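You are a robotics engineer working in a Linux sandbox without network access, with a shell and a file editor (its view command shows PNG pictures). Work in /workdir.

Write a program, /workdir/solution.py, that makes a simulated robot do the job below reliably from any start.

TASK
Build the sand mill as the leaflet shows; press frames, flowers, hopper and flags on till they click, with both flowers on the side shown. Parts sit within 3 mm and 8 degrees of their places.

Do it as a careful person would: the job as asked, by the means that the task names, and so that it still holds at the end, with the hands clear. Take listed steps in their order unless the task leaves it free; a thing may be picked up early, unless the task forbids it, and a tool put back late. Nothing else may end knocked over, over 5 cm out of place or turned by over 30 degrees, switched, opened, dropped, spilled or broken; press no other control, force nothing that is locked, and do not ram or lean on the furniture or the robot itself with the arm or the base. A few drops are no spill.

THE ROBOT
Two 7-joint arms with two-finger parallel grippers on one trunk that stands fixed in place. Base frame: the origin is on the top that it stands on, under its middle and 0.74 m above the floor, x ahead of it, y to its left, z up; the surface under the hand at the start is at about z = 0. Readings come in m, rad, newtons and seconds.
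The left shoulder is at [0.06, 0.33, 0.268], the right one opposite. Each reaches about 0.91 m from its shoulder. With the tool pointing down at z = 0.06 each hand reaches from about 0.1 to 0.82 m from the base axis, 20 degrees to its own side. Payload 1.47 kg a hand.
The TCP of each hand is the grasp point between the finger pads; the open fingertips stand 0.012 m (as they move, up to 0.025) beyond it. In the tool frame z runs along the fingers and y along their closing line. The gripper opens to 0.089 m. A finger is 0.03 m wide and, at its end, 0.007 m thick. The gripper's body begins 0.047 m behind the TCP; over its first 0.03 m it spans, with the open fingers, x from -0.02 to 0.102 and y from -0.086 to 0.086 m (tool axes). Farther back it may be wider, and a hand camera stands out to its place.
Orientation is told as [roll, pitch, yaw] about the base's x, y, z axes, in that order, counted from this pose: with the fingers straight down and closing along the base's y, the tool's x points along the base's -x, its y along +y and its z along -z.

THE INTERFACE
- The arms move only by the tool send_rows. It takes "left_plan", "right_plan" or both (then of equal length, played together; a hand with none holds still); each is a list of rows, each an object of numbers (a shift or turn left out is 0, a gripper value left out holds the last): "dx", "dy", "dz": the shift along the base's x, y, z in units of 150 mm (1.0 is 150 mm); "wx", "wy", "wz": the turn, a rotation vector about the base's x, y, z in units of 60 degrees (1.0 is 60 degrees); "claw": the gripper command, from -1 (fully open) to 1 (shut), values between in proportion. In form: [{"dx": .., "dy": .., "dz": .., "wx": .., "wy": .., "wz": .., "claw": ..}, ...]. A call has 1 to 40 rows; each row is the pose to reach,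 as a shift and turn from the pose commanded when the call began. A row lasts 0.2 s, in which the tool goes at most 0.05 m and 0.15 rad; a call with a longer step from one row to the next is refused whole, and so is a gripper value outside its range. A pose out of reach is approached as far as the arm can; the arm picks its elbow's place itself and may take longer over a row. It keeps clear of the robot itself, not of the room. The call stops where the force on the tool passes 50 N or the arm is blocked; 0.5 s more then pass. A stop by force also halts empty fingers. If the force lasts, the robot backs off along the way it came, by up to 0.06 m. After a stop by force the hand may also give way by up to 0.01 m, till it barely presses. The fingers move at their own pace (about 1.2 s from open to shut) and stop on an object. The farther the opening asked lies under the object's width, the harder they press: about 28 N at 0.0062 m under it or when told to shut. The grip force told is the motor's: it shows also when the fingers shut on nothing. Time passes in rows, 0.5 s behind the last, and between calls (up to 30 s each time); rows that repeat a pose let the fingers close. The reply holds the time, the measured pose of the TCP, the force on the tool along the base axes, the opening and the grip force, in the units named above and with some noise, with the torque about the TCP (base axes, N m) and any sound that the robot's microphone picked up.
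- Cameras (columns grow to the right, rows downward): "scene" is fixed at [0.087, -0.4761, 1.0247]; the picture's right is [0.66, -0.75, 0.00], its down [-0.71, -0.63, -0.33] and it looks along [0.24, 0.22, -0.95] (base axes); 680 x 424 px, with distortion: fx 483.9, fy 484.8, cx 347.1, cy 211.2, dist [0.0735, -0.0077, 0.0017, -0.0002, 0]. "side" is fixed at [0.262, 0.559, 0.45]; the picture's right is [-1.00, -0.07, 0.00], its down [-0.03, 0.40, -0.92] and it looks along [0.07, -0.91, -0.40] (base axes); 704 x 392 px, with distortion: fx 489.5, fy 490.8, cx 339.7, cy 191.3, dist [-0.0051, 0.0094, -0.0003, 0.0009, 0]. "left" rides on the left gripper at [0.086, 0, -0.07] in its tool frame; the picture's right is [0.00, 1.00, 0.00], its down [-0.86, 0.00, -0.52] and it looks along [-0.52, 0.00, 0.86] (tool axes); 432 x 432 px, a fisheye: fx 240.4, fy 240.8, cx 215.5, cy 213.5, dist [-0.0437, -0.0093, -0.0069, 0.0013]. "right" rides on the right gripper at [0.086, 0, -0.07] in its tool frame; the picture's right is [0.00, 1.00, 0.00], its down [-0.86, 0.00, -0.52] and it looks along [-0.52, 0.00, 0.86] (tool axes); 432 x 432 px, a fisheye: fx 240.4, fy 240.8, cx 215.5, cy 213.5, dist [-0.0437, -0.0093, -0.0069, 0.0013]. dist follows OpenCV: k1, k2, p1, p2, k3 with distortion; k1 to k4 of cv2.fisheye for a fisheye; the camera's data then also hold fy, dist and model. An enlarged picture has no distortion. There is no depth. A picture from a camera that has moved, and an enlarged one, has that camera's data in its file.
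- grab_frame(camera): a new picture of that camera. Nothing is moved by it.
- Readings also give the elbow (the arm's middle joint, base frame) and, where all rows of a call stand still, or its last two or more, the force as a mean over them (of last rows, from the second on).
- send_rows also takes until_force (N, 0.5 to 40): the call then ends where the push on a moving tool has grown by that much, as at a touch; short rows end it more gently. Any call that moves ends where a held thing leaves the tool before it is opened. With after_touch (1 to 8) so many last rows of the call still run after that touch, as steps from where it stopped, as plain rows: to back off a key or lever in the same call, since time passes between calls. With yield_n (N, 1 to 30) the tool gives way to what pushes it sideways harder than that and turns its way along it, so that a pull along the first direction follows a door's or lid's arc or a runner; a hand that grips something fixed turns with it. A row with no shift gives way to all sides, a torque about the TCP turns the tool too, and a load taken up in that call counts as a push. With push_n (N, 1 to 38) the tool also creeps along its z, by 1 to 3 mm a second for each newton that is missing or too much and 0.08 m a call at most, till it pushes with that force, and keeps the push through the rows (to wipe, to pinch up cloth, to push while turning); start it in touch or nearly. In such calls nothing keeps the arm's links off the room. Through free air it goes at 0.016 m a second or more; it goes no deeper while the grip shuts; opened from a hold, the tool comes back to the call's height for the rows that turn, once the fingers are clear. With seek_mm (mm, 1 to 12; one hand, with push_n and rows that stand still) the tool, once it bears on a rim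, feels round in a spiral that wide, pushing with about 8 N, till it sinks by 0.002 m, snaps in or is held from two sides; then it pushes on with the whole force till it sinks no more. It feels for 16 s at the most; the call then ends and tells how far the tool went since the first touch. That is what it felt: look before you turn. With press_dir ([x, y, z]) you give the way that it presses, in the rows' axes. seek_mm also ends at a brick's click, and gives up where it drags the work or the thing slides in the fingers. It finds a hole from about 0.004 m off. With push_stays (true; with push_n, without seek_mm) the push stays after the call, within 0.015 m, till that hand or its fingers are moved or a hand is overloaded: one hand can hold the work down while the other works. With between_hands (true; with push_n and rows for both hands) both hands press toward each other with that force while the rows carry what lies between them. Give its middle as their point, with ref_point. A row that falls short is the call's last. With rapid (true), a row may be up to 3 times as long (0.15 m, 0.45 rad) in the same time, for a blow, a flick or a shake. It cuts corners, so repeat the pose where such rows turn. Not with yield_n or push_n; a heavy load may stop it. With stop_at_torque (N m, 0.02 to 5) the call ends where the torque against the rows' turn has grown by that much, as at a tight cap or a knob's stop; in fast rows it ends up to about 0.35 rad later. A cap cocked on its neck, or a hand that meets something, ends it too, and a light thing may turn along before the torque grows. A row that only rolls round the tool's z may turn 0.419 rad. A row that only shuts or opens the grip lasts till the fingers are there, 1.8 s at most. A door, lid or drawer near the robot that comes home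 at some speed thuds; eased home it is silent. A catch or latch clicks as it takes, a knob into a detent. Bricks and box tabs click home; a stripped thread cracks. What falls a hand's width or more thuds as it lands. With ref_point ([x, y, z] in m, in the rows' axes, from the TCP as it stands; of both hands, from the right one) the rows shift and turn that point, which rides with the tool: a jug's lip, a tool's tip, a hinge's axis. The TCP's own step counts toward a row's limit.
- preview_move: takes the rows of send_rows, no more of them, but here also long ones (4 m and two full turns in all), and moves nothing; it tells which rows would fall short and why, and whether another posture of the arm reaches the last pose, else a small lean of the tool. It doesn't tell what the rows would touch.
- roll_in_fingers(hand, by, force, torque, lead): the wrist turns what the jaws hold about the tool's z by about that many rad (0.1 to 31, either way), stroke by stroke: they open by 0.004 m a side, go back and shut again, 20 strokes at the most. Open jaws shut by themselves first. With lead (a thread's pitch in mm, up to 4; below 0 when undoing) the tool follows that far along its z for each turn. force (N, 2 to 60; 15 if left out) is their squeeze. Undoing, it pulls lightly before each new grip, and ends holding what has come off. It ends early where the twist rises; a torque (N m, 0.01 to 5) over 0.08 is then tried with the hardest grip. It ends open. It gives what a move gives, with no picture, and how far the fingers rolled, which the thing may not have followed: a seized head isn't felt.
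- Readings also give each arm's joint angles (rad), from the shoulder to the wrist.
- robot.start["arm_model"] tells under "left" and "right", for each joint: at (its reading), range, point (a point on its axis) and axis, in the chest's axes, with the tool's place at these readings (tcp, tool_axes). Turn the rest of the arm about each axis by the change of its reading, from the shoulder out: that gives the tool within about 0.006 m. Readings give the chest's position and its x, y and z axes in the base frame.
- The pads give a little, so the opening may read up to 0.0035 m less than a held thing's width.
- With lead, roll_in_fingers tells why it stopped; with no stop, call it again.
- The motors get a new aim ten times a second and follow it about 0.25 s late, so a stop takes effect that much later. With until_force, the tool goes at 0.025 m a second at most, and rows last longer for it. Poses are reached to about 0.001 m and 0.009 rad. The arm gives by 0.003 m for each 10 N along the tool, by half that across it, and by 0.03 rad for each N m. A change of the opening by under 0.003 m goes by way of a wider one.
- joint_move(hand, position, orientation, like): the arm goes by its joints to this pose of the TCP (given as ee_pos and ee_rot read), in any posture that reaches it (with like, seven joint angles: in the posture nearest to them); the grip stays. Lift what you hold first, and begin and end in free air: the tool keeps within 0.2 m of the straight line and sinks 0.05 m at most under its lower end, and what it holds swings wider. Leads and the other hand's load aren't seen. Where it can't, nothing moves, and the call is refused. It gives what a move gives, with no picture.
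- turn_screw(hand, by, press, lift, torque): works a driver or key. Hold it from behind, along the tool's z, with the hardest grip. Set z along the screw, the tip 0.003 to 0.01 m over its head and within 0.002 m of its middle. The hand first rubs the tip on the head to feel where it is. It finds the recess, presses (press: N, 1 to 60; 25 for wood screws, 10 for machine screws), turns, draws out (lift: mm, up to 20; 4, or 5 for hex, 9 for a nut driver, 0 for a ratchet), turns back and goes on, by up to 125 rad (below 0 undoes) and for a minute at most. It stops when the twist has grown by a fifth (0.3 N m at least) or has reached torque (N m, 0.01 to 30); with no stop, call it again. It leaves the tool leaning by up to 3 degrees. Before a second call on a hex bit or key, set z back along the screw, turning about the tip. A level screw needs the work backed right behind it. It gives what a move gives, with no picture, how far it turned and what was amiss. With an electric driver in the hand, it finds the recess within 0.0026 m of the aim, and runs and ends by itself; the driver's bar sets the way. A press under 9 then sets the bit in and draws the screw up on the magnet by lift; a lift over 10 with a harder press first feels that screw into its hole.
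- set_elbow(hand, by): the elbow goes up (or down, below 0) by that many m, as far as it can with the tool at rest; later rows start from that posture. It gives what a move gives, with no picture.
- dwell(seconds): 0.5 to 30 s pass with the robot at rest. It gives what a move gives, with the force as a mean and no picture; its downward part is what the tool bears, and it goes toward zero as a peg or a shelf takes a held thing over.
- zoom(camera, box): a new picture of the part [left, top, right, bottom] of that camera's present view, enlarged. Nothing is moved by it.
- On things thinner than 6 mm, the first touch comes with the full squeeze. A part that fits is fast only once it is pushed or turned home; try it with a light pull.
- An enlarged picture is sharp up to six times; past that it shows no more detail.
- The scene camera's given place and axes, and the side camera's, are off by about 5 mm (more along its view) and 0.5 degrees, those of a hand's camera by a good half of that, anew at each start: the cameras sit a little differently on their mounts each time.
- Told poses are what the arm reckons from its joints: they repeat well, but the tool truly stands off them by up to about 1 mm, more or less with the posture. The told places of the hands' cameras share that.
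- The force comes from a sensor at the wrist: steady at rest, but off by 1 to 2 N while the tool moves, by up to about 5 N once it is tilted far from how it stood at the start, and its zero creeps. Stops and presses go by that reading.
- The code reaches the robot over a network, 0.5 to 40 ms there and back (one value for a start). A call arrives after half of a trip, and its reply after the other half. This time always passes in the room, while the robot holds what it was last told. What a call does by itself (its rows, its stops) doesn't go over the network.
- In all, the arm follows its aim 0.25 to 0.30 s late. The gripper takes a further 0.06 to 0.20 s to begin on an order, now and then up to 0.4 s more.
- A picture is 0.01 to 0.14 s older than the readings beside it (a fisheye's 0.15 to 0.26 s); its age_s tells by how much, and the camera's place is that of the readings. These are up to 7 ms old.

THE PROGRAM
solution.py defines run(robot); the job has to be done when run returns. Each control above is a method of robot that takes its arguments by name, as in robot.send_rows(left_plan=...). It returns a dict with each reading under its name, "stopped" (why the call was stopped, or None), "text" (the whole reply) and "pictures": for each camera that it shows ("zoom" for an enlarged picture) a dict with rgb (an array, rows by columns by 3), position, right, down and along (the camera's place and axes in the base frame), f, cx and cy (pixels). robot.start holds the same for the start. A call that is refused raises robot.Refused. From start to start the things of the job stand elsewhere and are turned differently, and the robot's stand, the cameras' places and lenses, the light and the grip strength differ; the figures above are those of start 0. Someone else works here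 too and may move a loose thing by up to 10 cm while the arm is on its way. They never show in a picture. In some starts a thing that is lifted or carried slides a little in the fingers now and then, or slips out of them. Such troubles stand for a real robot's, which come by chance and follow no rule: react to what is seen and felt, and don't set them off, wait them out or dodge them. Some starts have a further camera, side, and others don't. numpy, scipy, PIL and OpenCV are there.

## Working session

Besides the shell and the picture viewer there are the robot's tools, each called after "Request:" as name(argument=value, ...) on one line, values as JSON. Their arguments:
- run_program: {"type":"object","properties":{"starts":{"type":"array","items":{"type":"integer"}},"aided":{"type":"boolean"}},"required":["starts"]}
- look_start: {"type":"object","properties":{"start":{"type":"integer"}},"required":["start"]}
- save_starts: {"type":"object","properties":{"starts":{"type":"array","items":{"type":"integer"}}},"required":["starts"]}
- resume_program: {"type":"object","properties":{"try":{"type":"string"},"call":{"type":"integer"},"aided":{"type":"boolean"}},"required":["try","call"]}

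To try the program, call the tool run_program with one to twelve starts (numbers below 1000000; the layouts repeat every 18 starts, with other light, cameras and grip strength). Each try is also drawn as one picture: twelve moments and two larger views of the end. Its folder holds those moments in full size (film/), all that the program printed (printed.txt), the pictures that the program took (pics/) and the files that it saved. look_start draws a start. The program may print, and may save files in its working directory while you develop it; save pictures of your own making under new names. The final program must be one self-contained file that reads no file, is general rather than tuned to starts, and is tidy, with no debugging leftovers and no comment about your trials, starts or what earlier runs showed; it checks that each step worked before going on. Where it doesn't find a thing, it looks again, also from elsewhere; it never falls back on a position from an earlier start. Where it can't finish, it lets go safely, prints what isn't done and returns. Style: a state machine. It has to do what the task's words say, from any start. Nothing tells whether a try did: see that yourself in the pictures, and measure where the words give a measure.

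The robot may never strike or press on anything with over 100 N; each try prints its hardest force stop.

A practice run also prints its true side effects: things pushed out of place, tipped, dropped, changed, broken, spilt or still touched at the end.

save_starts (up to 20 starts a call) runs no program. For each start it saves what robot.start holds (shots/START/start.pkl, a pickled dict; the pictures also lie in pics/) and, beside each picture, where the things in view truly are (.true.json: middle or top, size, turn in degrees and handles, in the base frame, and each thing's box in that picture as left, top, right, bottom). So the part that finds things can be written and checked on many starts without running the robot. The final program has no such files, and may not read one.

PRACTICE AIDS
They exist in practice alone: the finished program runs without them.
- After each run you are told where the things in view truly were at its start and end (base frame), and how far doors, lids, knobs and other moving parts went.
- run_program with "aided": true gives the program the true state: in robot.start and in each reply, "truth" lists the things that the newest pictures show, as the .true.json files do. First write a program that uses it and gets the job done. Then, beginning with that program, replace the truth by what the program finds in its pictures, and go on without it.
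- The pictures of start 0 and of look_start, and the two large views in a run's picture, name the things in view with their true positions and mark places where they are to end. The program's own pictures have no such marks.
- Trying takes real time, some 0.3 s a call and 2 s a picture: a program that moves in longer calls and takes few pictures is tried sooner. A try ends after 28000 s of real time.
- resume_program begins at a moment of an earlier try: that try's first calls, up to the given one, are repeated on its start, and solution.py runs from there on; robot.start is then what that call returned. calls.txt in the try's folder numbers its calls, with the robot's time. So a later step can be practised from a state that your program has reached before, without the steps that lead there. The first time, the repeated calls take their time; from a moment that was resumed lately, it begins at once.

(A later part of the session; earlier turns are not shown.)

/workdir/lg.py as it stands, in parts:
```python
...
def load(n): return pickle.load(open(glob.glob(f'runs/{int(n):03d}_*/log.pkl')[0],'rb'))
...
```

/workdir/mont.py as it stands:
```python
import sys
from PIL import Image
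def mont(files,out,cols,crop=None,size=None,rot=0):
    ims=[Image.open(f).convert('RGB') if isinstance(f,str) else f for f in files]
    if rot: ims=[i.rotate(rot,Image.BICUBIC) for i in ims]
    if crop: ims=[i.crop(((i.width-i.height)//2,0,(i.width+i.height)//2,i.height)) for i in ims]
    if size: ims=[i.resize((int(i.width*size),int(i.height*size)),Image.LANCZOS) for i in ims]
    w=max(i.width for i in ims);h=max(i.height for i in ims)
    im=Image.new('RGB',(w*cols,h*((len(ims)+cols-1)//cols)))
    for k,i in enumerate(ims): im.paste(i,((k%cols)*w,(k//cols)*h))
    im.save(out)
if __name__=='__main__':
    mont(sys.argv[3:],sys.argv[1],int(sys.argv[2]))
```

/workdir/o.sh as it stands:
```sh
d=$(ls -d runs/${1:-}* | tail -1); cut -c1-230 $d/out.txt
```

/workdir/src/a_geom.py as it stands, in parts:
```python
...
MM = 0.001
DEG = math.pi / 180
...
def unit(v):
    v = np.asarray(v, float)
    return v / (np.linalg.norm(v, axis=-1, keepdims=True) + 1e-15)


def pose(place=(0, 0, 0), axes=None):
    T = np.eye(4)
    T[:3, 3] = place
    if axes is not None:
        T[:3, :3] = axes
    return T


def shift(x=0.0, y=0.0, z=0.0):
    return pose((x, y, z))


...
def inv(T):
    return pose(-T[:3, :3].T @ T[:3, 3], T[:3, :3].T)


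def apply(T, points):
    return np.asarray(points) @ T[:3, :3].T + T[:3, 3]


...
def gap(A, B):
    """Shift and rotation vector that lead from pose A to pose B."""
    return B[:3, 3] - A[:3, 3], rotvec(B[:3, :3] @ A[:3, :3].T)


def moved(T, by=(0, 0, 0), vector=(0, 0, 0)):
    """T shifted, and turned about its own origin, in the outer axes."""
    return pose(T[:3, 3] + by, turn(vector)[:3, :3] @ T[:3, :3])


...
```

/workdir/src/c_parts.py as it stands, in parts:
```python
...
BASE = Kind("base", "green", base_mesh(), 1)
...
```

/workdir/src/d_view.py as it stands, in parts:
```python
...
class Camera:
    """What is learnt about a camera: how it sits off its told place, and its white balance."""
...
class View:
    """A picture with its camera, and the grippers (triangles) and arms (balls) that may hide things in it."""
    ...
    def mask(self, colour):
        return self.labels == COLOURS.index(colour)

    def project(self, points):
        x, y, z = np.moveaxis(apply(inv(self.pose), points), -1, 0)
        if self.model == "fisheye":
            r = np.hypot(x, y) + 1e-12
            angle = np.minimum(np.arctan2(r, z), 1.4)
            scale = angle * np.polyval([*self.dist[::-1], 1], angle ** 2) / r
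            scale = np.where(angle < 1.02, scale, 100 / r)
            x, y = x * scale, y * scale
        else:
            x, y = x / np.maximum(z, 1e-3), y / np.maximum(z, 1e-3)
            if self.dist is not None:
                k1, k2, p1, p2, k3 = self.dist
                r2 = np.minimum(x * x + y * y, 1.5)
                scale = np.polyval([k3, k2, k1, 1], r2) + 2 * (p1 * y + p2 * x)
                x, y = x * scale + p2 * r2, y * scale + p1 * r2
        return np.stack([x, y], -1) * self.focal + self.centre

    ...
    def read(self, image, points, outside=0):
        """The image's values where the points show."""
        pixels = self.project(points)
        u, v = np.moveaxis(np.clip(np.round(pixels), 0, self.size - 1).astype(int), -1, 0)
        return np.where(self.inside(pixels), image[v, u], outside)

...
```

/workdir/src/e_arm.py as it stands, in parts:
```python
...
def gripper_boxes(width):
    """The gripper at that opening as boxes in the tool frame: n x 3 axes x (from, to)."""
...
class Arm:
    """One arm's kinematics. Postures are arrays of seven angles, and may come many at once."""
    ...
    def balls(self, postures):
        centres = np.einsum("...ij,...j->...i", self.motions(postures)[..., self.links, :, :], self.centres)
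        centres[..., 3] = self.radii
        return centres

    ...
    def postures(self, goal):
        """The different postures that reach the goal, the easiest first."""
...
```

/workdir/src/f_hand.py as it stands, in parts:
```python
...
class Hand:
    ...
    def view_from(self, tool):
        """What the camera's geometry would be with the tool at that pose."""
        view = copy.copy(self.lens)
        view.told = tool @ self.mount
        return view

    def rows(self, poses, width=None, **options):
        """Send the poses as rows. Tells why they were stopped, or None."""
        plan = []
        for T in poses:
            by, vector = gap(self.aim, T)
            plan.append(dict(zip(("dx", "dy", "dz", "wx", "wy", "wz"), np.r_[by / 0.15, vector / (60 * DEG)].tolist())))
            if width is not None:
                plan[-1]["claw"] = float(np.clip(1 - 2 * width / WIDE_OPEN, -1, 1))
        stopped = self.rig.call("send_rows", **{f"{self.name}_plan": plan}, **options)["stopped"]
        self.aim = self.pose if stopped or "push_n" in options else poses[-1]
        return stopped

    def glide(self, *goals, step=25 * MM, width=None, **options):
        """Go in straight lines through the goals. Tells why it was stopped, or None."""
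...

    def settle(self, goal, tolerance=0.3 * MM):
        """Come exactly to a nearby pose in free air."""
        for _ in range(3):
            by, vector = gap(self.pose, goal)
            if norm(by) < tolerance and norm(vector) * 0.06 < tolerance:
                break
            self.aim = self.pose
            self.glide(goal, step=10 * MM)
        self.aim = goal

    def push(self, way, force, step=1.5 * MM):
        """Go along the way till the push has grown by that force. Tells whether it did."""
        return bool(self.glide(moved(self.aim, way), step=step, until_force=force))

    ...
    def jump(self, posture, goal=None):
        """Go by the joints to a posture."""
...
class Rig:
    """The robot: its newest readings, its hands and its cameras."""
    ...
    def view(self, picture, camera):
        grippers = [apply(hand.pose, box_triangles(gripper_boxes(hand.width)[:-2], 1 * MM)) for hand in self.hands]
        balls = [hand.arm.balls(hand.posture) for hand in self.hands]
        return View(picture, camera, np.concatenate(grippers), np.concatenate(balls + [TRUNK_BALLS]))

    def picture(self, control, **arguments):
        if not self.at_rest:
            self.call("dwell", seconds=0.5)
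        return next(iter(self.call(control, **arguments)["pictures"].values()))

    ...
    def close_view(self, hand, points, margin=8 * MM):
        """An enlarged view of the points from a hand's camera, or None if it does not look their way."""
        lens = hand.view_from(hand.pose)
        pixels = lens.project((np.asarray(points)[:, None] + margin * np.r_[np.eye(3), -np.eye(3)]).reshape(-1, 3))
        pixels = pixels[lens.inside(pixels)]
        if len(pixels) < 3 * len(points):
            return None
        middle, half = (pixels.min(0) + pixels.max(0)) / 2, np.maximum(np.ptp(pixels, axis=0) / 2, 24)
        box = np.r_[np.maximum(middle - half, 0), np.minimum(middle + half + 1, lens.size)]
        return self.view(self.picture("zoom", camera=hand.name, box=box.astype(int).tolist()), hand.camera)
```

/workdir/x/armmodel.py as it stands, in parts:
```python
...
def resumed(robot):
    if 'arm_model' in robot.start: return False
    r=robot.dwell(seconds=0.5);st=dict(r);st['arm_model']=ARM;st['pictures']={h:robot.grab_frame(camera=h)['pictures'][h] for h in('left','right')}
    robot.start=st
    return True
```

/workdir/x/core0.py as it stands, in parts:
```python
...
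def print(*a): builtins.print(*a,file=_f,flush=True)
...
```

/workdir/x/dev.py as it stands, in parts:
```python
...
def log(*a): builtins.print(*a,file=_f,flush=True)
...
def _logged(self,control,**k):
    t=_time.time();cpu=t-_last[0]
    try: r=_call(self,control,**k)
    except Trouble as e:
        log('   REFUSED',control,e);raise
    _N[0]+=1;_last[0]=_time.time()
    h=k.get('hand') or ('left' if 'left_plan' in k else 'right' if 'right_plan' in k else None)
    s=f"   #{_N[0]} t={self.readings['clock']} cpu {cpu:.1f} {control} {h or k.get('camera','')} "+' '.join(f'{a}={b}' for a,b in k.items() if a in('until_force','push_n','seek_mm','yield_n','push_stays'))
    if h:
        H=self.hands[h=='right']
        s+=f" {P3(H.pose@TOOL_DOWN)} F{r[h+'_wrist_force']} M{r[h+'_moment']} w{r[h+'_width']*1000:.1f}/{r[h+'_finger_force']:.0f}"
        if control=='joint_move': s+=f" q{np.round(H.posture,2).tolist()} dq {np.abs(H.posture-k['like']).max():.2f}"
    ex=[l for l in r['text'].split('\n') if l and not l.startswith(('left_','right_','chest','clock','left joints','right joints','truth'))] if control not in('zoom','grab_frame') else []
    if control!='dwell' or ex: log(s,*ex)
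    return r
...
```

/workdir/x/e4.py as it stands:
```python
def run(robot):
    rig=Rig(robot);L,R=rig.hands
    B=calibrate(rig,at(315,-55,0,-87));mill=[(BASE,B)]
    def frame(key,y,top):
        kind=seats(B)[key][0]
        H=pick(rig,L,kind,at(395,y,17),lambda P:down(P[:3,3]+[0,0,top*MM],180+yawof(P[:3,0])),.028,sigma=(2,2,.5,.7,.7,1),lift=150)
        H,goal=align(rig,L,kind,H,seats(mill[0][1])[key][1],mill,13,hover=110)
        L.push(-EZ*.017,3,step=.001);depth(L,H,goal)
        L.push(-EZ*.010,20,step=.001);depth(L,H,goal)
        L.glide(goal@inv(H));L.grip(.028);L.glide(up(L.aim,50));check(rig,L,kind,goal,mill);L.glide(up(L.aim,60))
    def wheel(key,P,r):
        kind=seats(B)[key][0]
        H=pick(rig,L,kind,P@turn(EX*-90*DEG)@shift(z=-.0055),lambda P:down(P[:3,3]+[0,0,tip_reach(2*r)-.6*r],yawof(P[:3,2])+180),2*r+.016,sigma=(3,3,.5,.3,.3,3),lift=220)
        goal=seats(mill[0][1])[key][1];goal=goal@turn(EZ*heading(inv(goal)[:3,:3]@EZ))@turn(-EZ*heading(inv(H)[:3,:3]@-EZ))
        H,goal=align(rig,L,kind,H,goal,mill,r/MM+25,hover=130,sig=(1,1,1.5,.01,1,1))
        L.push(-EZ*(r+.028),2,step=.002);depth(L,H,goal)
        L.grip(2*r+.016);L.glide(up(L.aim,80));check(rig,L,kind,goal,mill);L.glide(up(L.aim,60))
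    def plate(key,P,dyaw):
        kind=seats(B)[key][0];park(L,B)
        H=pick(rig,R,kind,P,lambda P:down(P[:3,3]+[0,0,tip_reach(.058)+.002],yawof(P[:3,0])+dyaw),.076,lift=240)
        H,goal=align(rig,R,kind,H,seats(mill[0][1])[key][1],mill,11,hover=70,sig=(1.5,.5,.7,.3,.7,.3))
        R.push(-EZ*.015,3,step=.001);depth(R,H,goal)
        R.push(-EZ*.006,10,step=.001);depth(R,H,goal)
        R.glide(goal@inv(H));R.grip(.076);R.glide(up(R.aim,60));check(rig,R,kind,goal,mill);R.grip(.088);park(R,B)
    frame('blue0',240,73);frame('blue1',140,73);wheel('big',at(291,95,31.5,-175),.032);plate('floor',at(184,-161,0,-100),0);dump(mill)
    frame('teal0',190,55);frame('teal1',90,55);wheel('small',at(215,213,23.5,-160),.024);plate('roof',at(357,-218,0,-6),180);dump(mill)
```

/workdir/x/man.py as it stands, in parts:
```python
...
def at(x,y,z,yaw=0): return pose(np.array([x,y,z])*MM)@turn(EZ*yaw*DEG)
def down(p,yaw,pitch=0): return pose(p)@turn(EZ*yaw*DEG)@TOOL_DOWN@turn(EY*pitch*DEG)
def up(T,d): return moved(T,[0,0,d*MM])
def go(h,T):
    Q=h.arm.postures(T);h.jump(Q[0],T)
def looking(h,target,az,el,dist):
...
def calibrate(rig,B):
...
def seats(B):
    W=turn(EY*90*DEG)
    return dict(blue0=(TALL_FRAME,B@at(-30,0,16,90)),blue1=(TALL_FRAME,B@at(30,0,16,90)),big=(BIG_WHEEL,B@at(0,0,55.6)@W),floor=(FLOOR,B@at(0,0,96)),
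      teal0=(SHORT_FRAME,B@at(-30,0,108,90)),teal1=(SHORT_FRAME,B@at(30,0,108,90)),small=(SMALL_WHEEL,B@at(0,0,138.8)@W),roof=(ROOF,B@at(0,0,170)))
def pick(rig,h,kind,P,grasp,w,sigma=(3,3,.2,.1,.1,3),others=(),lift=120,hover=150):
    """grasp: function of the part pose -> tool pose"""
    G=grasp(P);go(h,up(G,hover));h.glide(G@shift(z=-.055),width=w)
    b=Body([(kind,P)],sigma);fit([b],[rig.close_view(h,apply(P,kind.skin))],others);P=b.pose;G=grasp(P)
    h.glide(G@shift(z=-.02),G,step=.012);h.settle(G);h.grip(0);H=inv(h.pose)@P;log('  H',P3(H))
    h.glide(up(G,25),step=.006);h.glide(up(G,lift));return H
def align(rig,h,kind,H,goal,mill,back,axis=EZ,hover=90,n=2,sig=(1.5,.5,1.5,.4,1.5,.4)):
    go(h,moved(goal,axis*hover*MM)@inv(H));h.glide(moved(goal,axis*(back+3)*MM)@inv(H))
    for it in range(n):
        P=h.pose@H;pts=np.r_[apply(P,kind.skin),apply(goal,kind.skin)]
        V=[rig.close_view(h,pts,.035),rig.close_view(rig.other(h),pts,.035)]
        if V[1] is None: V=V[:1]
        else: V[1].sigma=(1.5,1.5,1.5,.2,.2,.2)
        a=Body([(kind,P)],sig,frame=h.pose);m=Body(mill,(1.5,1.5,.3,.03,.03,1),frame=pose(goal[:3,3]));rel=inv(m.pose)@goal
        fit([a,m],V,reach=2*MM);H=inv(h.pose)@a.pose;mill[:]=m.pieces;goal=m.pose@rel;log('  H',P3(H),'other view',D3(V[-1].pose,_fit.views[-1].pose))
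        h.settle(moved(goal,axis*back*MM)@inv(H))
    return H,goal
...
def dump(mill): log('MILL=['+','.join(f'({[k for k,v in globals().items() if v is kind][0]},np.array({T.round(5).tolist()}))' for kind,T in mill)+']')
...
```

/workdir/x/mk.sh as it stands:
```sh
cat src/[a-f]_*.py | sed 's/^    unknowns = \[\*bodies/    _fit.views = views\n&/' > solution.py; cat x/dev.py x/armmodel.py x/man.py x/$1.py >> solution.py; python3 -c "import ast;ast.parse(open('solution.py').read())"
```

View /workdir/runs/007_start11/film.png

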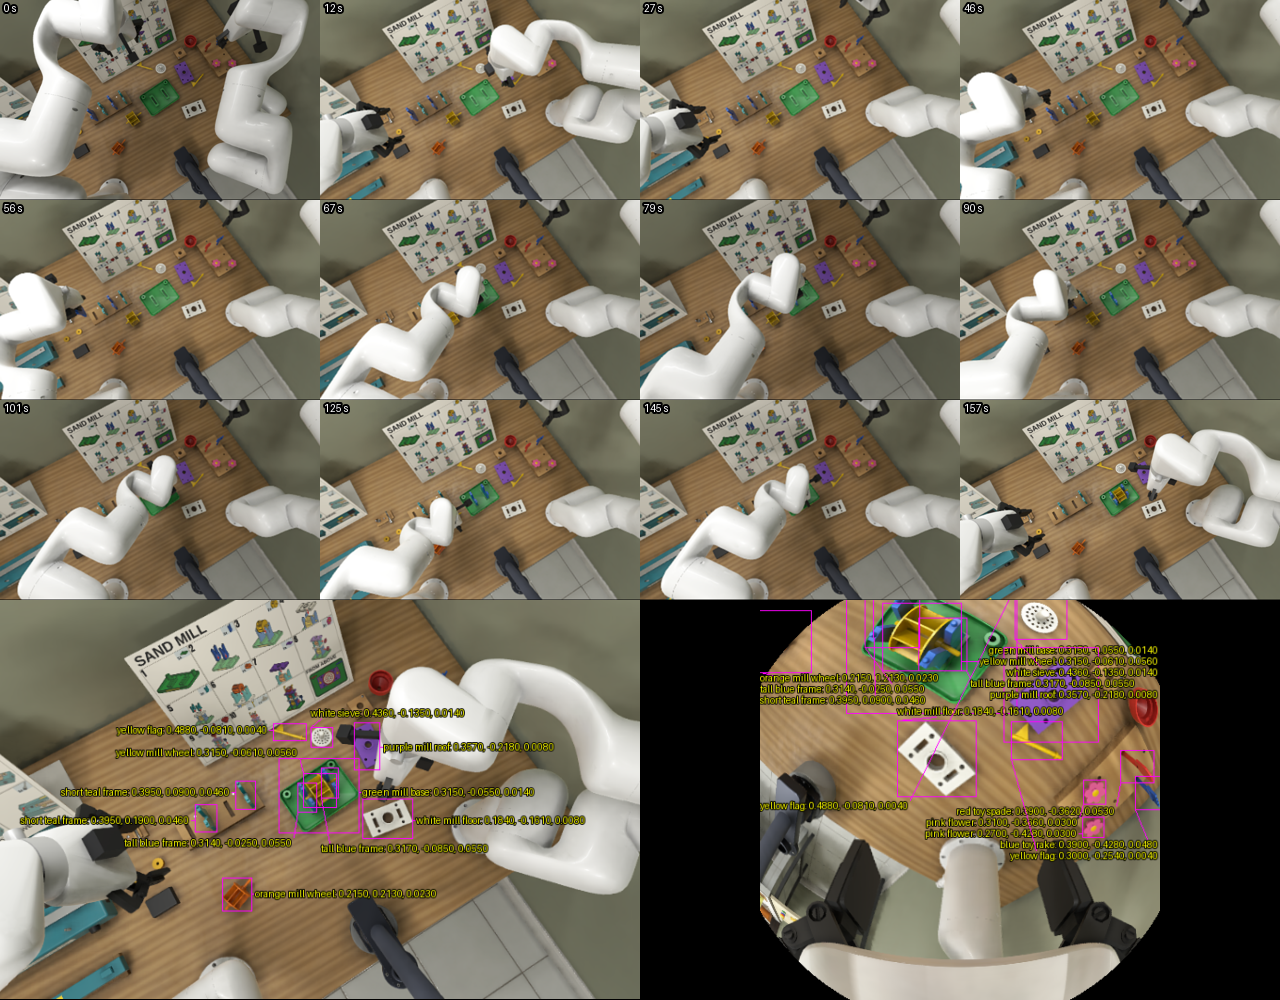

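```bash
cd /workdir && grep -h "leant" runs/007*/out.txt | cut -c170-; cat > x/t5.py <<'EOF'
import pickle
for f in 'a_geom b_mesh c_parts d_view e_arm'.split(): exec(open(f'/workdir/src/{f}.py').read())
for i in range(18):
    s=pickle.load(open(f'/workdir/shots/{i}/start.pkl','rb'))
    arm=Arm(s['arm_model']['right'],pose(s['chest position']))
    if i==11:
        b=arm.balls([0.58, -0.82, 0.06, 2.69, 0.11, 1.31, -0.07]);k=(b[:,1]-b[:,3]).argmin();print('touch',b[k],b[k,1]-b[k,3],arm.links[k])
    b=arm.balls(s['right_joint angles'])
    g=np.stack(np.meshgrid(np.arange(-.3,.9,.004),np.arange(-1.1,1,.004),[0],indexing='ij'),-1)[:,:,0]
    out=[]
    for c in('scene','right'):
        v=View(s['pictures'][c],Camera());m=cv2.erode(v.mask('wood').astype(np.uint8),np.ones((3,3)))
        w=v.read(m,g).astype(np.uint8);w=cv2.morphologyEx(w,cv2.MORPH_OPEN,np.ones((7,7)));n,l,st,_=cv2.connectedComponentsWithStats(w);w=l==1+st[1:,4].argmax()
        out+=[c,g[w].min(0)[:2].round(3),g[w].max(0)[:2].round(3)]
    print(i,'start arm ymin %.3f'%(b[:,1]-b[:,3]).min(),*out)
EOF
python3 x/t5.py; python3 -c "
from mont import mont
import glob
mont([glob.glob('runs/007*/fit%03d.jpg'%i)[0] for i in (4,9,12,14)],'a.png',2)"
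```

```text
-0.07] dq 0.39 the right forearm leant on something, up to 86 N hardest press of base, trunk or arm so far: 57 N stops so far: 1 stopped (right hand): the arm was blocked (forearm on something outside); the commanded pose is now the measured one
0 start arm ymin -0.670 scene [-0.052 -0.4  ] [0.732 0.764] right [-0.06  -0.724] [0.704 0.052]
1 start arm ymin -0.406 scene [-0.188 -0.76 ] [0.896 0.704] right [ 0.216 -0.472] [0.724 0.148]
2 start arm ymin -0.400 scene [-0.112 -0.472] [0.672 0.732] right [ 0.184 -0.472] [0.676 0.172]
3 start arm ymin -0.400 scene [-0.108 -0.056] [0.684 0.868] right [ 0.196 -0.476] [0.68  0.128]
4 start arm ymin -0.577 scene [-0.064 -0.728] [0.728 0.552] right [ 0.096 -0.728] [0.728 0.2  ]
5 start arm ymin -0.477 scene [-0.056 -0.48 ] [0.744 0.644] right [ 0.14  -0.476] [0.732 0.352]
6 start arm ymin -0.479 scene [-0.06  -0.576] [0.728 0.448] right [ 0.124 -0.58 ] [0.724 0.22 ]
7 start arm ymin -0.403 scene [-0.116 -0.488] [0.68  0.868] right [ 0.068 -0.476] [0.688 0.276]
8 start arm ymin -0.457 scene [-0.06  -0.528] [0.728 0.504] right [ 0.076 -0.524] [0.724 0.16 ]
9 start arm ymin -0.400 scene [-0.06  -0.532] [0.748 0.46 ] right [ 0.128 -0.532] [0.74  0.412]
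10 start arm ymin -0.417 scene [-0.164 -0.064] [0.62  0.724] right [ 0.18  -0.476] [0.624 0.08 ]
touch [-0.05586629 -0.47394748  0.50888548  0.056     ] -0.5299474779179817 3
11 start arm ymin -0.400 scene [-0.06  -0.528] [0.728 0.464] right [ 0.044 -0.532] [0.784 0.48 ]
12 start arm ymin -0.446 scene [-0.068 -0.52 ] [0.72  0.544] right [ 0.092 -0.528] [0.732 0.328]
13 start arm ymin -0.776 scene [-0.064 -0.828] [0.732 0.58 ] right [-0.064 -0.836] [ 0.728 -0.004]
14 start arm ymin -0.472 scene [-0.116 -0.476] [0.82  0.724] right [ 0.12 -0.48] [0.688 0.42 ]
15 start arm ymin -0.487 scene [-0.052 -0.536] [0.74  0.504] right [ 0.108 -0.532] [0.728 0.156]
16 start arm ymin -0.432 scene [-0.072 -0.52 ] [0.724 0.56 ] right [ 0.16  -0.528] [0.732 0.184]
17 start arm ymin -0.413 scene [-0.12  -0.088] [0.46  0.596] right [ 0.1   -0.528] [0.688 0.304]
```

View /workdir/a.png

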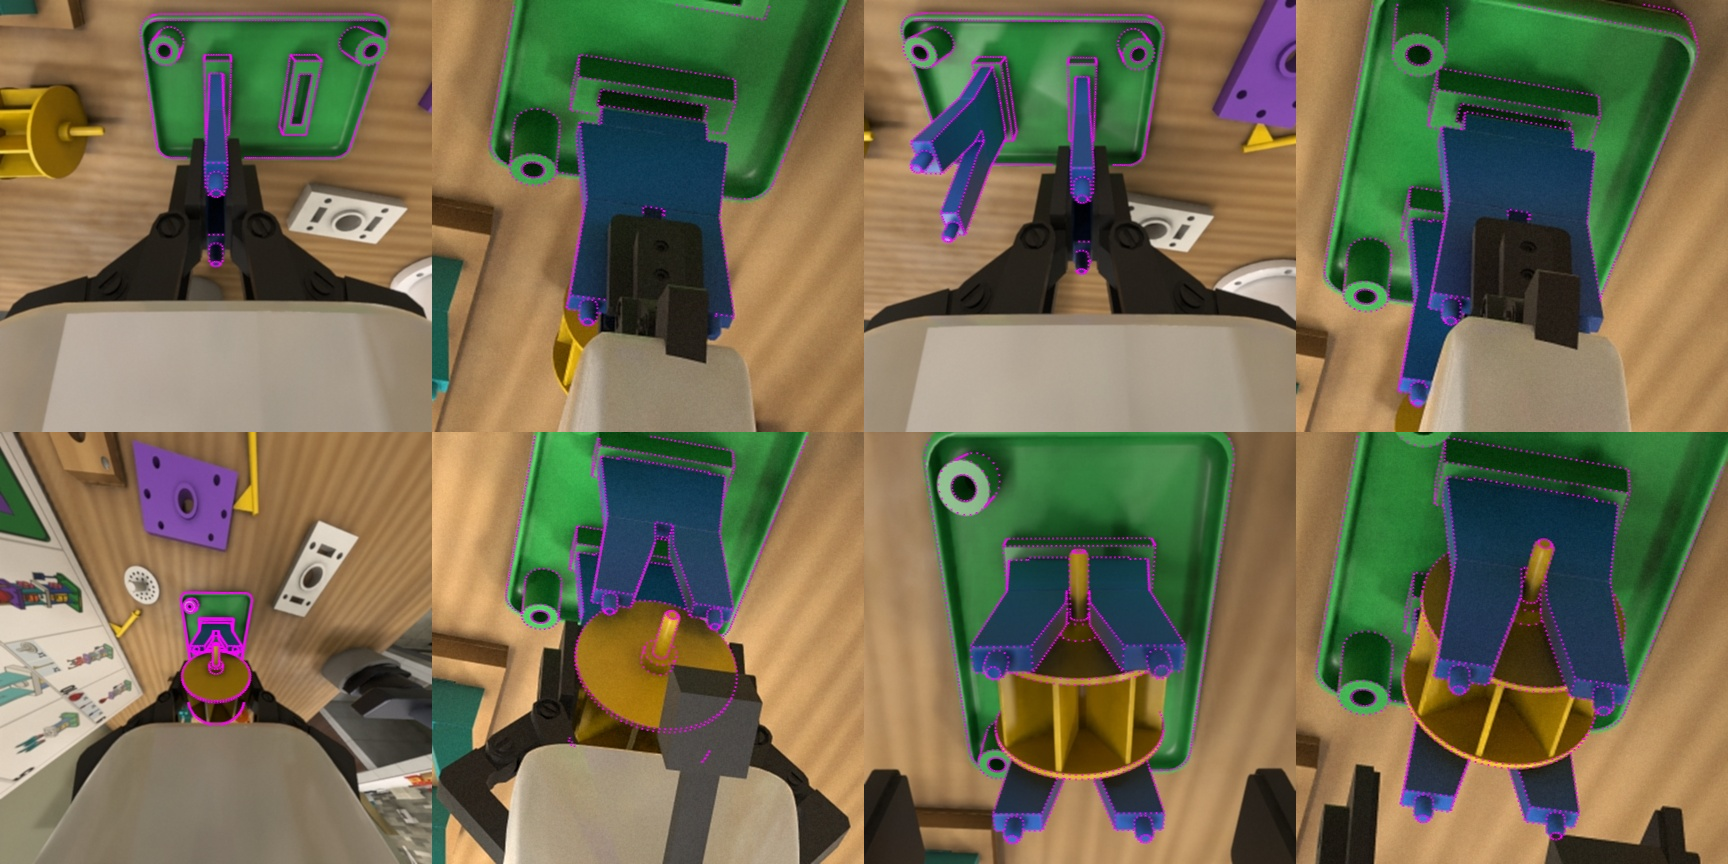

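```bash
cd /workdir
python3 - <<'EOF'
import glob,re
s=open('src/f_hand.py').read()
a=s.index('    def settle');b=s.index('    def push')
s=s[:a]+s[b:]
a=s.index("        lens = hand.view_from(hand.pose)")
s=s[:a]+'''        lens = hand.view_from(hand.pose)
        rays = apply(inv(lens.pose), points)
        rays = rays[unit(rays)[:, 2] > math.cos(50 * DEG)]
        if len(rays) < 0.4 * len(points):
            return None
        slopes = rays[:, :2] / rays[:, 2:]
        middle, half = (slopes.min(0) + slopes.max(0)) / 2, np.ptp(slopes, axis=0).max() / 2 + margin / rays[:, 2].mean()
        ends = lens.project(apply(lens.pose, [(*(middle + (0, side * half)), 1) for side in (-1, 1)]), rim=np.inf)
        box = np.clip([ends[:, 0].mean() - 12, ends[0, 1], ends[:, 0].mean() + 12, ends[1, 1] + 1], 0, lens.size[0])
        return self.view(self.picture("zoom", camera=hand.name, box=box.astype(int).tolist()), hand.camera)


'''
s=s.replace("gripper_boxes(hand.width)[:-2], 1 * MM)) for hand in self.hands]","gripper_boxes(hand.width)[:-2 if hand.camera is camera else None], 1 * MM))\n                    for hand in self.hands]")
s=s.replace('''        self.aim = self.pose if stopped or "push_n" in options else poses[-1]
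''','''        if stopped and "on the row's line" in stopped:
            way = gap(self.aim, poses[-1])[0]
            self.aim = moved(self.aim, way * (gap(self.aim, self.pose)[0] @ way) / (way @ way + 1e-12))
        else:
            self.aim = self.pose if stopped or "push_n" in options else poses[-1]
''')
open('src/f_hand.py','w').write(s)
s=open('src/d_view.py').read()
s=s.replace("def project(self, points):","def project(self, points, rim=1.02):").replace("angle < 1.02","angle < rim")
open('src/d_view.py','w').write(s)
s=open('x/man.py').read()
s=s.replace("h.settle(G);","").replace("h.settle(moved(goal,axis*back*MM)@inv(H))","h.glide(moved(goal,axis*back*MM)@inv(H),step=.002)").replace("n=2,","n=1,")
s=s.replace("Q=h.arm.postures(T);h.jump(Q[0],T)","""def ok(q):
        b=h.arm.balls(np.linspace(h.posture,q,20)[3:]);return (b[...,1]-b[...,3]).min()>-.505
    Q=[q for q in h.arm.postures(T) if ok(q)];h.jump(Q[0],T)""")
o=open(glob.glob('runs/007*/out.txt')[0]).read()
cams=[l[l.index('[['):] for l in o.split('\n') if l.startswith('CAM')]
s+=f'''def start11(robot):
    resumed(robot);rig=Rig(robot);rig.hands[0].camera.error=np.array({cams[0]});rig.hands[1].camera.error=np.array({cams[1]})@shift(z=-.0015);return rig
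'''
open('x/man.py','w').write(s)
s=open('x/e4.py').read()
s=s.replace("rig=Rig(robot)","rig=start11(robot)").replace("B=calibrate(rig,at(315,-55,0,-87));mill=[(BASE,B)]","B=at(314.8,-55,-.3,-86.9);mill=[(BASE,B)]+[seats(B)[k] for k in('blue0','blue1','big')]")
s=s.replace("frame('blue0',240,73);frame('blue1',140,73);wheel('big',at(291,95,31.5,-175),.032);","")
s=s.replace("frame('teal0',190,55);frame('teal1',90,55)","frame('teal0',190,55);frame('teal1',90,55)").replace("sigma=(2,2,.5,.7,.7,1),lift=150","sigma=(2,2,.5,.7,.7,1),lift=200").replace("13,hover=110","13,hover=90")
open('x/e5.py','w').write(s)
EOF
sh x/mk.sh e5
```

```text
(no output)
```

Request:
resume_program(try="007_start11", call=129, aided=true)

```text
start 11: the program crashed; ended at 154 s after 0 calls; force stops 0; side effects: none; picture: runs/008_start11/film.png
truly, at the start (base frame, m): green mill base middle [0.315, -0.055, 0.014], turned -87.0 degrees; white mill floor middle [0.184, -0.161, 0.008], turned -100.0 degrees; purple mill roof middle [0.357, -0.218, 0.008], turned -6.0 degrees; yellow mill wheel middle [0.291, 0.095, 0.031], turned -175.0 degrees; orange mill wheel middle [0.215, 0.213, 0.023], turned -160.0 degrees; red toy spade middle [0.39, -0.362, 0.053], turned -90.0 degrees; blue toy rake middle [0.39, -0.428, 0.048], turned -90.0 degrees; white sieve middle [0.436, -0.135, 0.014], turned -66.0 degrees; tall blue frame middle [0.395, 0.24, 0.055], turned -90.0 degrees; short teal frame middle [0.395, 0.19, 0.046], turned -90.0 degrees; tall blue frame middle [0.395, 0.14, 0.055], turned -90.0 degrees; short teal frame middle [0.395, 0.09, 0.046], turned -90.0 degrees; pink flower middle [0.31, -0.366, 0.03], turned -105.0 degrees; yellow flag middle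 [0.488, -0.081, 0.004], turned -30.0 degrees; pink flower middle [0.27, -0.428, 0.03], turned -90.0 degrees; yellow flag middle [0.3, -0.254, 0.004], turned 38.0 degrees
truly, at the end (base frame, m): green mill base middle [0.315, -0.055, 0.014], turned -87.0 degrees; white mill floor middle [0.184, -0.161, 0.008], turned -100.0 degrees; purple mill roof middle [0.357, -0.218, 0.008], turned -6.0 degrees; yellow mill wheel middle [0.315, -0.061, 0.056], turned -177.0 degrees; orange mill wheel middle [0.215, 0.213, 0.023], turned -160.0 degrees; red toy spade middle [0.39, -0.362, 0.053], turned -90.0 degrees; blue toy rake middle [0.39, -0.428, 0.048], turned -90.0 degrees; white sieve middle [0.436, -0.135, 0.014], turned -66.0 degrees; tall blue frame middle [0.314, -0.025, 0.055], turned -87.0 degrees; short teal frame middle [0.395, 0.19, 0.046], turned -90.0 degrees; tall blue frame middle [0.317, -0.085, 0.055], turned -86.0 degrees; short teal frame middle [0.395, 0.09, 0.046], turned -90.0 degrees; pink flower middle [0.31, -0.366, 0.03], turned -105.0 degrees; yellow flag middle [0.488, -0.081, 0.004], turned -30.0 degrees; pink flower middle [0.27, -0.428, 0.03], turned -90.0 degrees; yellow flag middle [0.3, -0.254, 0.004], turned 38.0 degrees
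Traceback (most recent call last):
  File "solution.py", line 933, in run
    rig=start11(robot);L,R=rig.hands
  File "solution.py", line 931, in start11
    resumed(robot);rig=Rig(robot);rig.hands[0].camera.error=np.array([[0.9999998936430782, 0.0001922041152495691, -0.00041925101098779736, -0.0001537180644820482], [-0.00019127584871769739, 0.9999975329653178, 0.0022130243621153777, -0.0008123306078243434], [0.00041967532907064773, -0.0022129439341519778, 0.9999974633726638, -0.0015152861582898493], [0.0, 0.0, 0.0, 1.0]]);rig.hands[1].camera.error=np.array([[0.9999916327931051, 0.003777276731508473, -0.00157051719926153, 0.0012851236871307165], [-0.003780414629541764, 0.999990854474379, -0.0019998582025276355, -0.0011732442549039772], [0.001562948818201575, 0.0020057786754962767, 0.9999967670162225, 0.005392460281052909], [0.0, 0.0, 0.0, 1.0]])@shift(z=-.0015);return rig
                       ~~~^^^^^^^
  File "solution.py", line 790, in __init__
    self.hands = [Hand(self, "left"), Hand(self, "right")]
                  ~~~~^^^^^^^^^^^^^^
  File "solution.py", line 710, in __init__
    self.lens = View(start["pictures"][name], self.camera)
                     ~~~~~~~~~~~~~~~~~^^^^^^
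KeyError: 'left'
```

```bash
cd /workdir; sh o.sh | grep -E "until|fit|AT|CHECK|  H|heard|stopp" | sed 's/stopped in row.*//; s/cpu [0-9.]* send_rows//' | cut -c1-170
```

```text
(no output)
```

```bash
cd /workdir && cat > x/armmodel.py <<'EOF'
def resumed(robot):
    if 'left' in robot.start['pictures'] and 'right' in robot.start['pictures']: return False
    st=dict(robot.start);st.update(robot.dwell(seconds=0.5));st['pictures']={h:robot.grab_frame(camera=h)['pictures'][h] for h in('left','right')}
    robot.start=st;_N[0]+=3
    return True
EOF
sh x/mk.sh e5
```

```text
(no output)
```

Request:
resume_program(try="007_start11", call=129, aided=true)

```text
start 11: the program crashed; ended at 169 s after 12 calls; force stops 0; side effects: none; picture: runs/009_start11/film.png
truly, at the start (base frame, m): green mill base middle [0.315, -0.055, 0.014], turned -87.0 degrees; white mill floor middle [0.184, -0.161, 0.008], turned -100.0 degrees; purple mill roof middle [0.357, -0.218, 0.008], turned -6.0 degrees; yellow mill wheel middle [0.291, 0.095, 0.031], turned -175.0 degrees; orange mill wheel middle [0.215, 0.213, 0.023], turned -160.0 degrees; red toy spade middle [0.39, -0.362, 0.053], turned -90.0 degrees; blue toy rake middle [0.39, -0.428, 0.048], turned -90.0 degrees; white sieve middle [0.436, -0.135, 0.014], turned -66.0 degrees; tall blue frame middle [0.395, 0.24, 0.055], turned -90.0 degrees; short teal frame middle [0.395, 0.19, 0.046], turned -90.0 degrees; tall blue frame middle [0.395, 0.14, 0.055], turned -90.0 degrees; short teal frame middle [0.395, 0.09, 0.046], turned -90.0 degrees; pink flower middle [0.31, -0.366, 0.03], turned -105.0 degrees; yellow flag middle [0.488, -0.081, 0.004], turned -30.0 degrees; pink flower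 middle [0.27, -0.428, 0.03], turned -90.0 degrees; yellow flag middle [0.3, -0.254, 0.004], turned 38.0 degrees
truly, at the end (base frame, m): green mill base middle [0.315, -0.055, 0.014], turned -87.0 degrees; white mill floor middle [0.162, -0.073, 0.008], turned -103.0 degrees; purple mill roof middle [0.357, -0.218, 0.008], turned -6.0 degrees; yellow mill wheel middle [0.315, -0.061, 0.056], turned -177.0 degrees; orange mill wheel middle [0.215, 0.213, 0.023], turned -160.0 degrees; red toy spade middle [0.39, -0.362, 0.053], turned -90.0 degrees; blue toy rake middle [0.39, -0.428, 0.048], turned -90.0 degrees; white sieve middle [0.436, -0.135, 0.014], turned -66.0 degrees; tall blue frame middle [0.314, -0.025, 0.055], turned -87.0 degrees; short teal frame middle [0.395, 0.19, 0.046], turned -90.0 degrees; tall blue frame middle [0.317, -0.085, 0.055], turned -86.0 degrees; short teal frame middle [0.395, 0.09, 0.046], turned -90.0 degrees; pink flower middle [0.31, -0.366, 0.03], turned -105.0 degrees; yellow flag middle [0.488, -0.081, 0.004], turned -30.0 degrees; pink flower middle [0.27, -0.428, 0.03], turned -90.0 degrees; yellow flag middle [0.3, -0.254, 0.004], turned 38.0 degrees
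Traceback (most recent call last):
  File "solution.py", line 955, in run
    plate('floor',at(184,-161,0,-100),0);dump(mill)
    ~~~~~^^^^^^^^^^^^^^^^^^^^^^^^^^^^^^^
  File "solution.py", line 951, in plate
    H,goal=align(rig,R,kind,H,seats(mill[0][1])[key][1],mill,11,hover=70,sig=(1.5,.5,.7,.3,.7,.3))
           ~~~~~^^^^^^^^^^^^^^^^^^^^^^^^^^^^^^^^^^^^^^^^^^^^^^^^^^^^^^^^^^^^^^^^^^^^^^^^^^^^^^^^^^
  File "solution.py", line 912, in align
    go(h,moved(goal,axis*hover*MM)@inv(H));h.glide(moved(goal,axis*(back+3)*MM)@inv(H))
    ~~^^^^^^^^^^^^^^^^^^^^^^^^^^^^^^^^^^^^
  File "solution.py", line 883, in go
    Q=[q for q in h.arm.postures(T) if ok(q)];h.jump(Q[0],T)
                                                     ~^^^
IndexError: list index out of range
```

```bash
cd /workdir; sh o.sh | grep -E "until|fit|AT|CHECK|  H|heard|stopp" | sed 's/stopped in row.*//; s/cpu [0-9.]* send_rows//' | cut -c1-170
```

```text
  fit1 floor score 0.81 n 462 (184.4 -160.1 0.3 | -0.0 -0.0 -100.2) moved [0.40 0.91 0.34 | -0.04 0.03 -0.21] 0.1s
  H (0.0 0.1 24.2 | 180.0 0.0 179.8)
```

```bash
cd /workdir && sh o.sh; cat runs/009*/printed.txt | head -5; ls runs/009*/film
```

```text
   #4 t=155.5 cpu 2.1 joint_move left  (315.2 247.3 336.6 | 0.1 -24.0 -90.1) F[-0.3, -0.3, 0.6] M[0.08, -0.04, 0.01] w79.6/0 q[-0.05, -0.78, -0.01, 2.43, 0.42, 1.52, 1.48] dq 0.01
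   #5 t=158.6 cpu 0.0 joint_move right  (183.8 -160.6 173.2 | 0.1 0.0 -99.7) F[-0.3, 0.2, -0.2] M[-0.04, -0.03, -0.01] w88.8/0 q[0.26, -1.16, 0.61, 2.89, 0.56, 1.37, -1.0] dq 0.00
   #6 t=160.3 cpu 0.0 send_rows right  (184.1 -161.1 78.0 | -0.1 0.0 -100.0) F[0.1, 0.2, -0.1] M[-0.03, 0.02, 0.0] w75.9/0
   #8 t=161.3 cpu 0.0 zoom right 
  fit1 floor score 0.81 n 462 (184.4 -160.1 0.3 | -0.0 -0.0 -100.2) moved [0.40 0.91 0.34 | -0.04 0.03 -0.21] 0.1s
   #9 t=163.3 cpu 0.1 send_rows right  (184.3 -160.7 23.7 | 0.0 0.2 -100.0) F[0.0, 0.4, -0.2] M[-0.04, -0.02, -0.01] w75.9/0
   #10 t=165.4 cpu 0.0 send_rows right  (184.3 -160.1 24.5 | 0.0 0.0 -100.4) F[-0.2, -1.1, 5.1] M[-0.03, 0.03, -0.02] w0.0/22
  H (0.0 0.1 24.2 | 180.0 0.0 179.8)
   #11 t=167.0 cpu 0.0 send_rows right  (184.2 -160.3 48.5 | 0.0 0.1 -100.4) F[-0.2, 0.4, -0.3] M[-0.06, -0.04, -0.02] w0.0/22
   #12 t=168.6 cpu 0.0 send_rows right  (182.5 -161.0 144.4 | -0.1 -0.6 -100.1) F[-0.1, 0.2, 0.1] M[-0.02, -0.02, 0.0] w0.0/22 the right forearm leant on something, up to 72 N hardest press of base, trunk or arm so far: 70 N stops
Traceback (most recent call last):
00_151s.png
01_151s.png
02_151s.png
03_160s.png
04_160s.png
05_160s.png
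06_160s.png
07_160s.png
08_160s.png
09_169s.png
10_169s.png
11_169s.png
```

View /workdir/runs/009_start11/film.png

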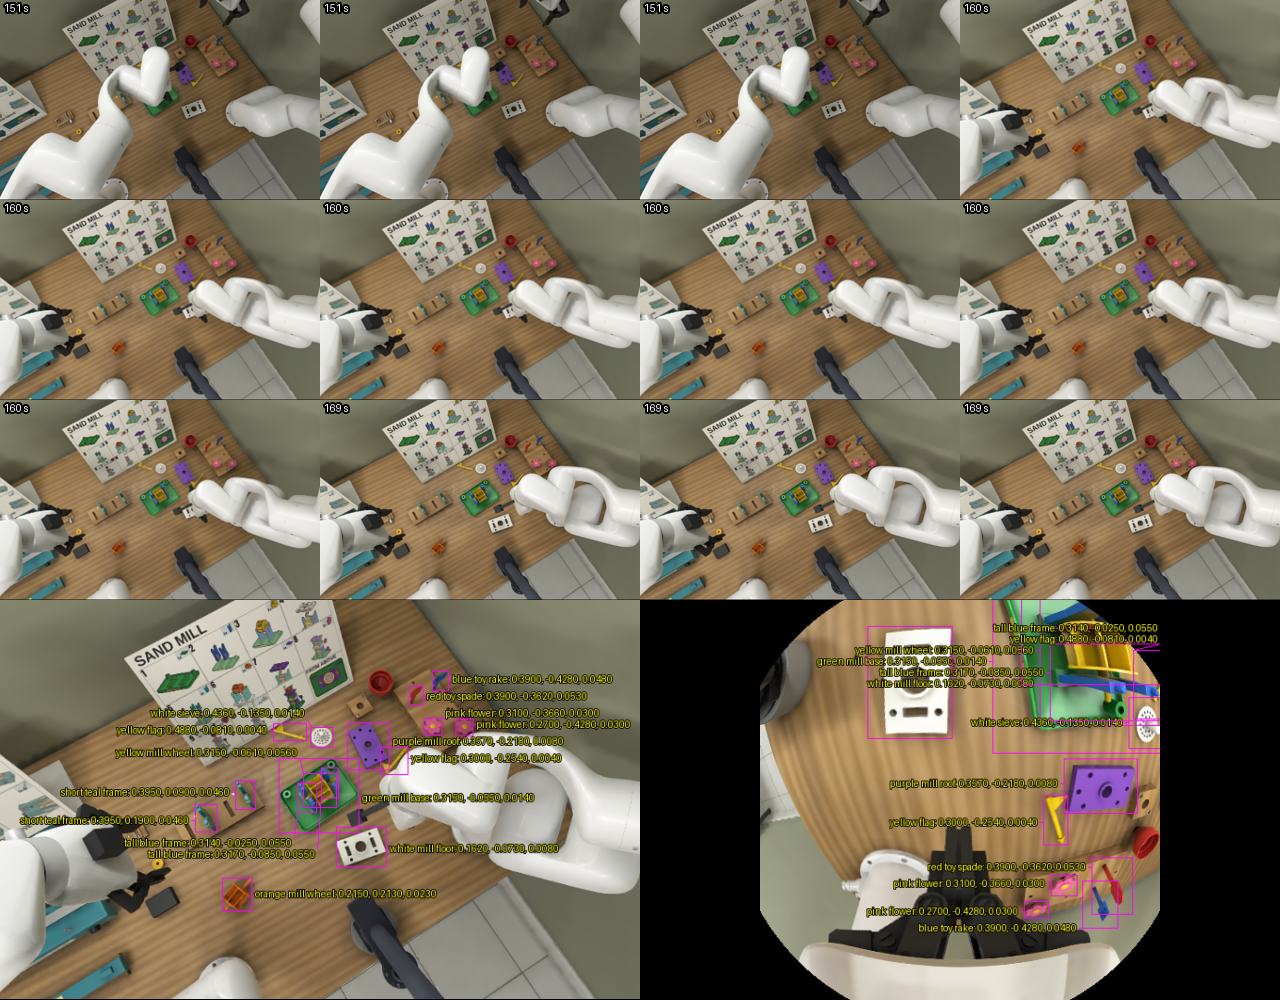

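```bash
cd /workdir
python3 - <<'EOF'
s=open('x/dev.py').read()
s=s.replace('''if control=='joint_move': s+=f" q{np.round(H.posture,2).tolist()} dq {np.abs(H.posture-k['like']).max():.2f}"''','''s+=" q["+' '.join('%.2f'%a for a in H.posture)+"]"
        if control=='joint_move': s+=f" dq {np.abs(H.posture-k['like']).max():.2f}"''')
open('x/dev.py','w').write(s)
EOF
cat > x/e6.py <<'EOF'
def run(robot):
    rig=Rig(robot);L,R=rig.hands;data=[]
    def rows(h,tag,goal,n,**k):
        q0=h.posture;A=h.aim;d=gap(A,goal);P=[moved(A,d[0]*i/n,d[1]*i/n) for i in range(1,n+1)]
        h.rows(P,**k);data.append((h.name,tag,q0,A,P,k,h.posture));log('Q',tag,n,k,np.round(h.posture,3))
    go(L,down([.35,.4,.3],180))
    for p,yaw,pitch in(([.19,-.16,.25],-100,0),([.33,-.1,.27],180,0),([.3,-.1,.25],90,-45)):
        T=down(p,yaw,pitch)
        for q in R.arm.postures(T)[:3]:
            R.jump(q,T);log('Q jump',np.round(R.posture,3))
            rows(R,'still',T,2);rows(R,'still',T,10)
            rows(R,'down',up(T,-80),2);rows(R,'up',T,2)
            rows(R,'down',up(T,-80),20);rows(R,'up',T,20)
            R.jump(q,T);log('Q jump',np.round(R.posture,3))
            rows(R,'down',up(T,-80),16,until_force=10);rows(R,'up',T,4,yield_n=20)
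    pickle.dump((robot.start['arm_model'],data),open('data.pkl','wb'))
EOF
sh x/mk.sh e6
```

```text
(no output)
```

Request:
run_program(starts=[13], aided=true)

```text
start 13: the program ran to its end; ended at 213 s after 91 calls; force stops 0; side effects: none; picture: runs/010_start13/film.png
truly, at the start (base frame, m): green mill base middle [0.32, -0.357, 0.014], turned -94.0 degrees; white mill floor middle [0.148, -0.475, 0.008], turned 156.0 degrees; purple mill roof middle [0.291, -0.567, 0.008], turned -83.0 degrees; yellow mill wheel middle [0.159, -0.251, 0.031], turned 176.0 degrees; orange mill wheel middle [0.187, -0.14, 0.023], turned -170.0 degrees; red toy spade middle [0.39, -0.662, 0.053], turned -90.0 degrees; blue toy rake middle [0.39, -0.728, 0.048], turned -90.0 degrees; white sieve middle [0.168, -0.38, 0.014], turned 22.0 degrees; tall blue frame middle [0.395, -0.06, 0.055], turned -90.0 degrees; short teal frame middle [0.395, -0.11, 0.046], turned -90.0 degrees; tall blue frame middle [0.395, -0.16, 0.055], turned -90.0 degrees; short teal frame middle [0.395, -0.21, 0.046], turned -90.0 degrees; pink flower middle [0.34, -0.664, 0.03], turned -93.0 degrees; yellow flag middle [0.205, -0.652, 0.004], turned 100.0 degrees; pink flower middle [0.27, -0.728, 0.03], turned -90.0 degrees; yellow flag middle [0.153, -0.719, 0.004], turned 101.0 degrees
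truly, at the end (base frame, m): green mill base middle [0.32, -0.357, 0.014], turned -94.0 degrees; white mill floor middle [0.148, -0.475, 0.008], turned 156.0 degrees; purple mill roof middle [0.291, -0.567, 0.008], turned -83.0 degrees; yellow mill wheel middle [0.159, -0.251, 0.031], turned 176.0 degrees; orange mill wheel middle [0.187, -0.14, 0.023], turned -170.0 degrees; red toy spade middle [0.39, -0.662, 0.053], turned -90.0 degrees; blue toy rake middle [0.39, -0.728, 0.048], turned -90.0 degrees; white sieve middle [0.168, -0.38, 0.014], turned 22.0 degrees; tall blue frame middle [0.395, -0.06, 0.055], turned -90.0 degrees; short teal frame middle [0.395, -0.11, 0.046], turned -90.0 degrees; tall blue frame middle [0.395, -0.16, 0.055], turned -90.0 degrees; short teal frame middle [0.395, -0.21, 0.046], turned -90.0 degrees; pink flower middle [0.34, -0.664, 0.03], turned -93.0 degrees; yellow flag middle [0.205, -0.652, 0.004], turned 100.0 degrees; pink flower middle [0.27, -0.728, 0.03], turned -90.0 degrees; yellow flag middle [0.153, -0.719, 0.004], turned 101.0 degrees
```

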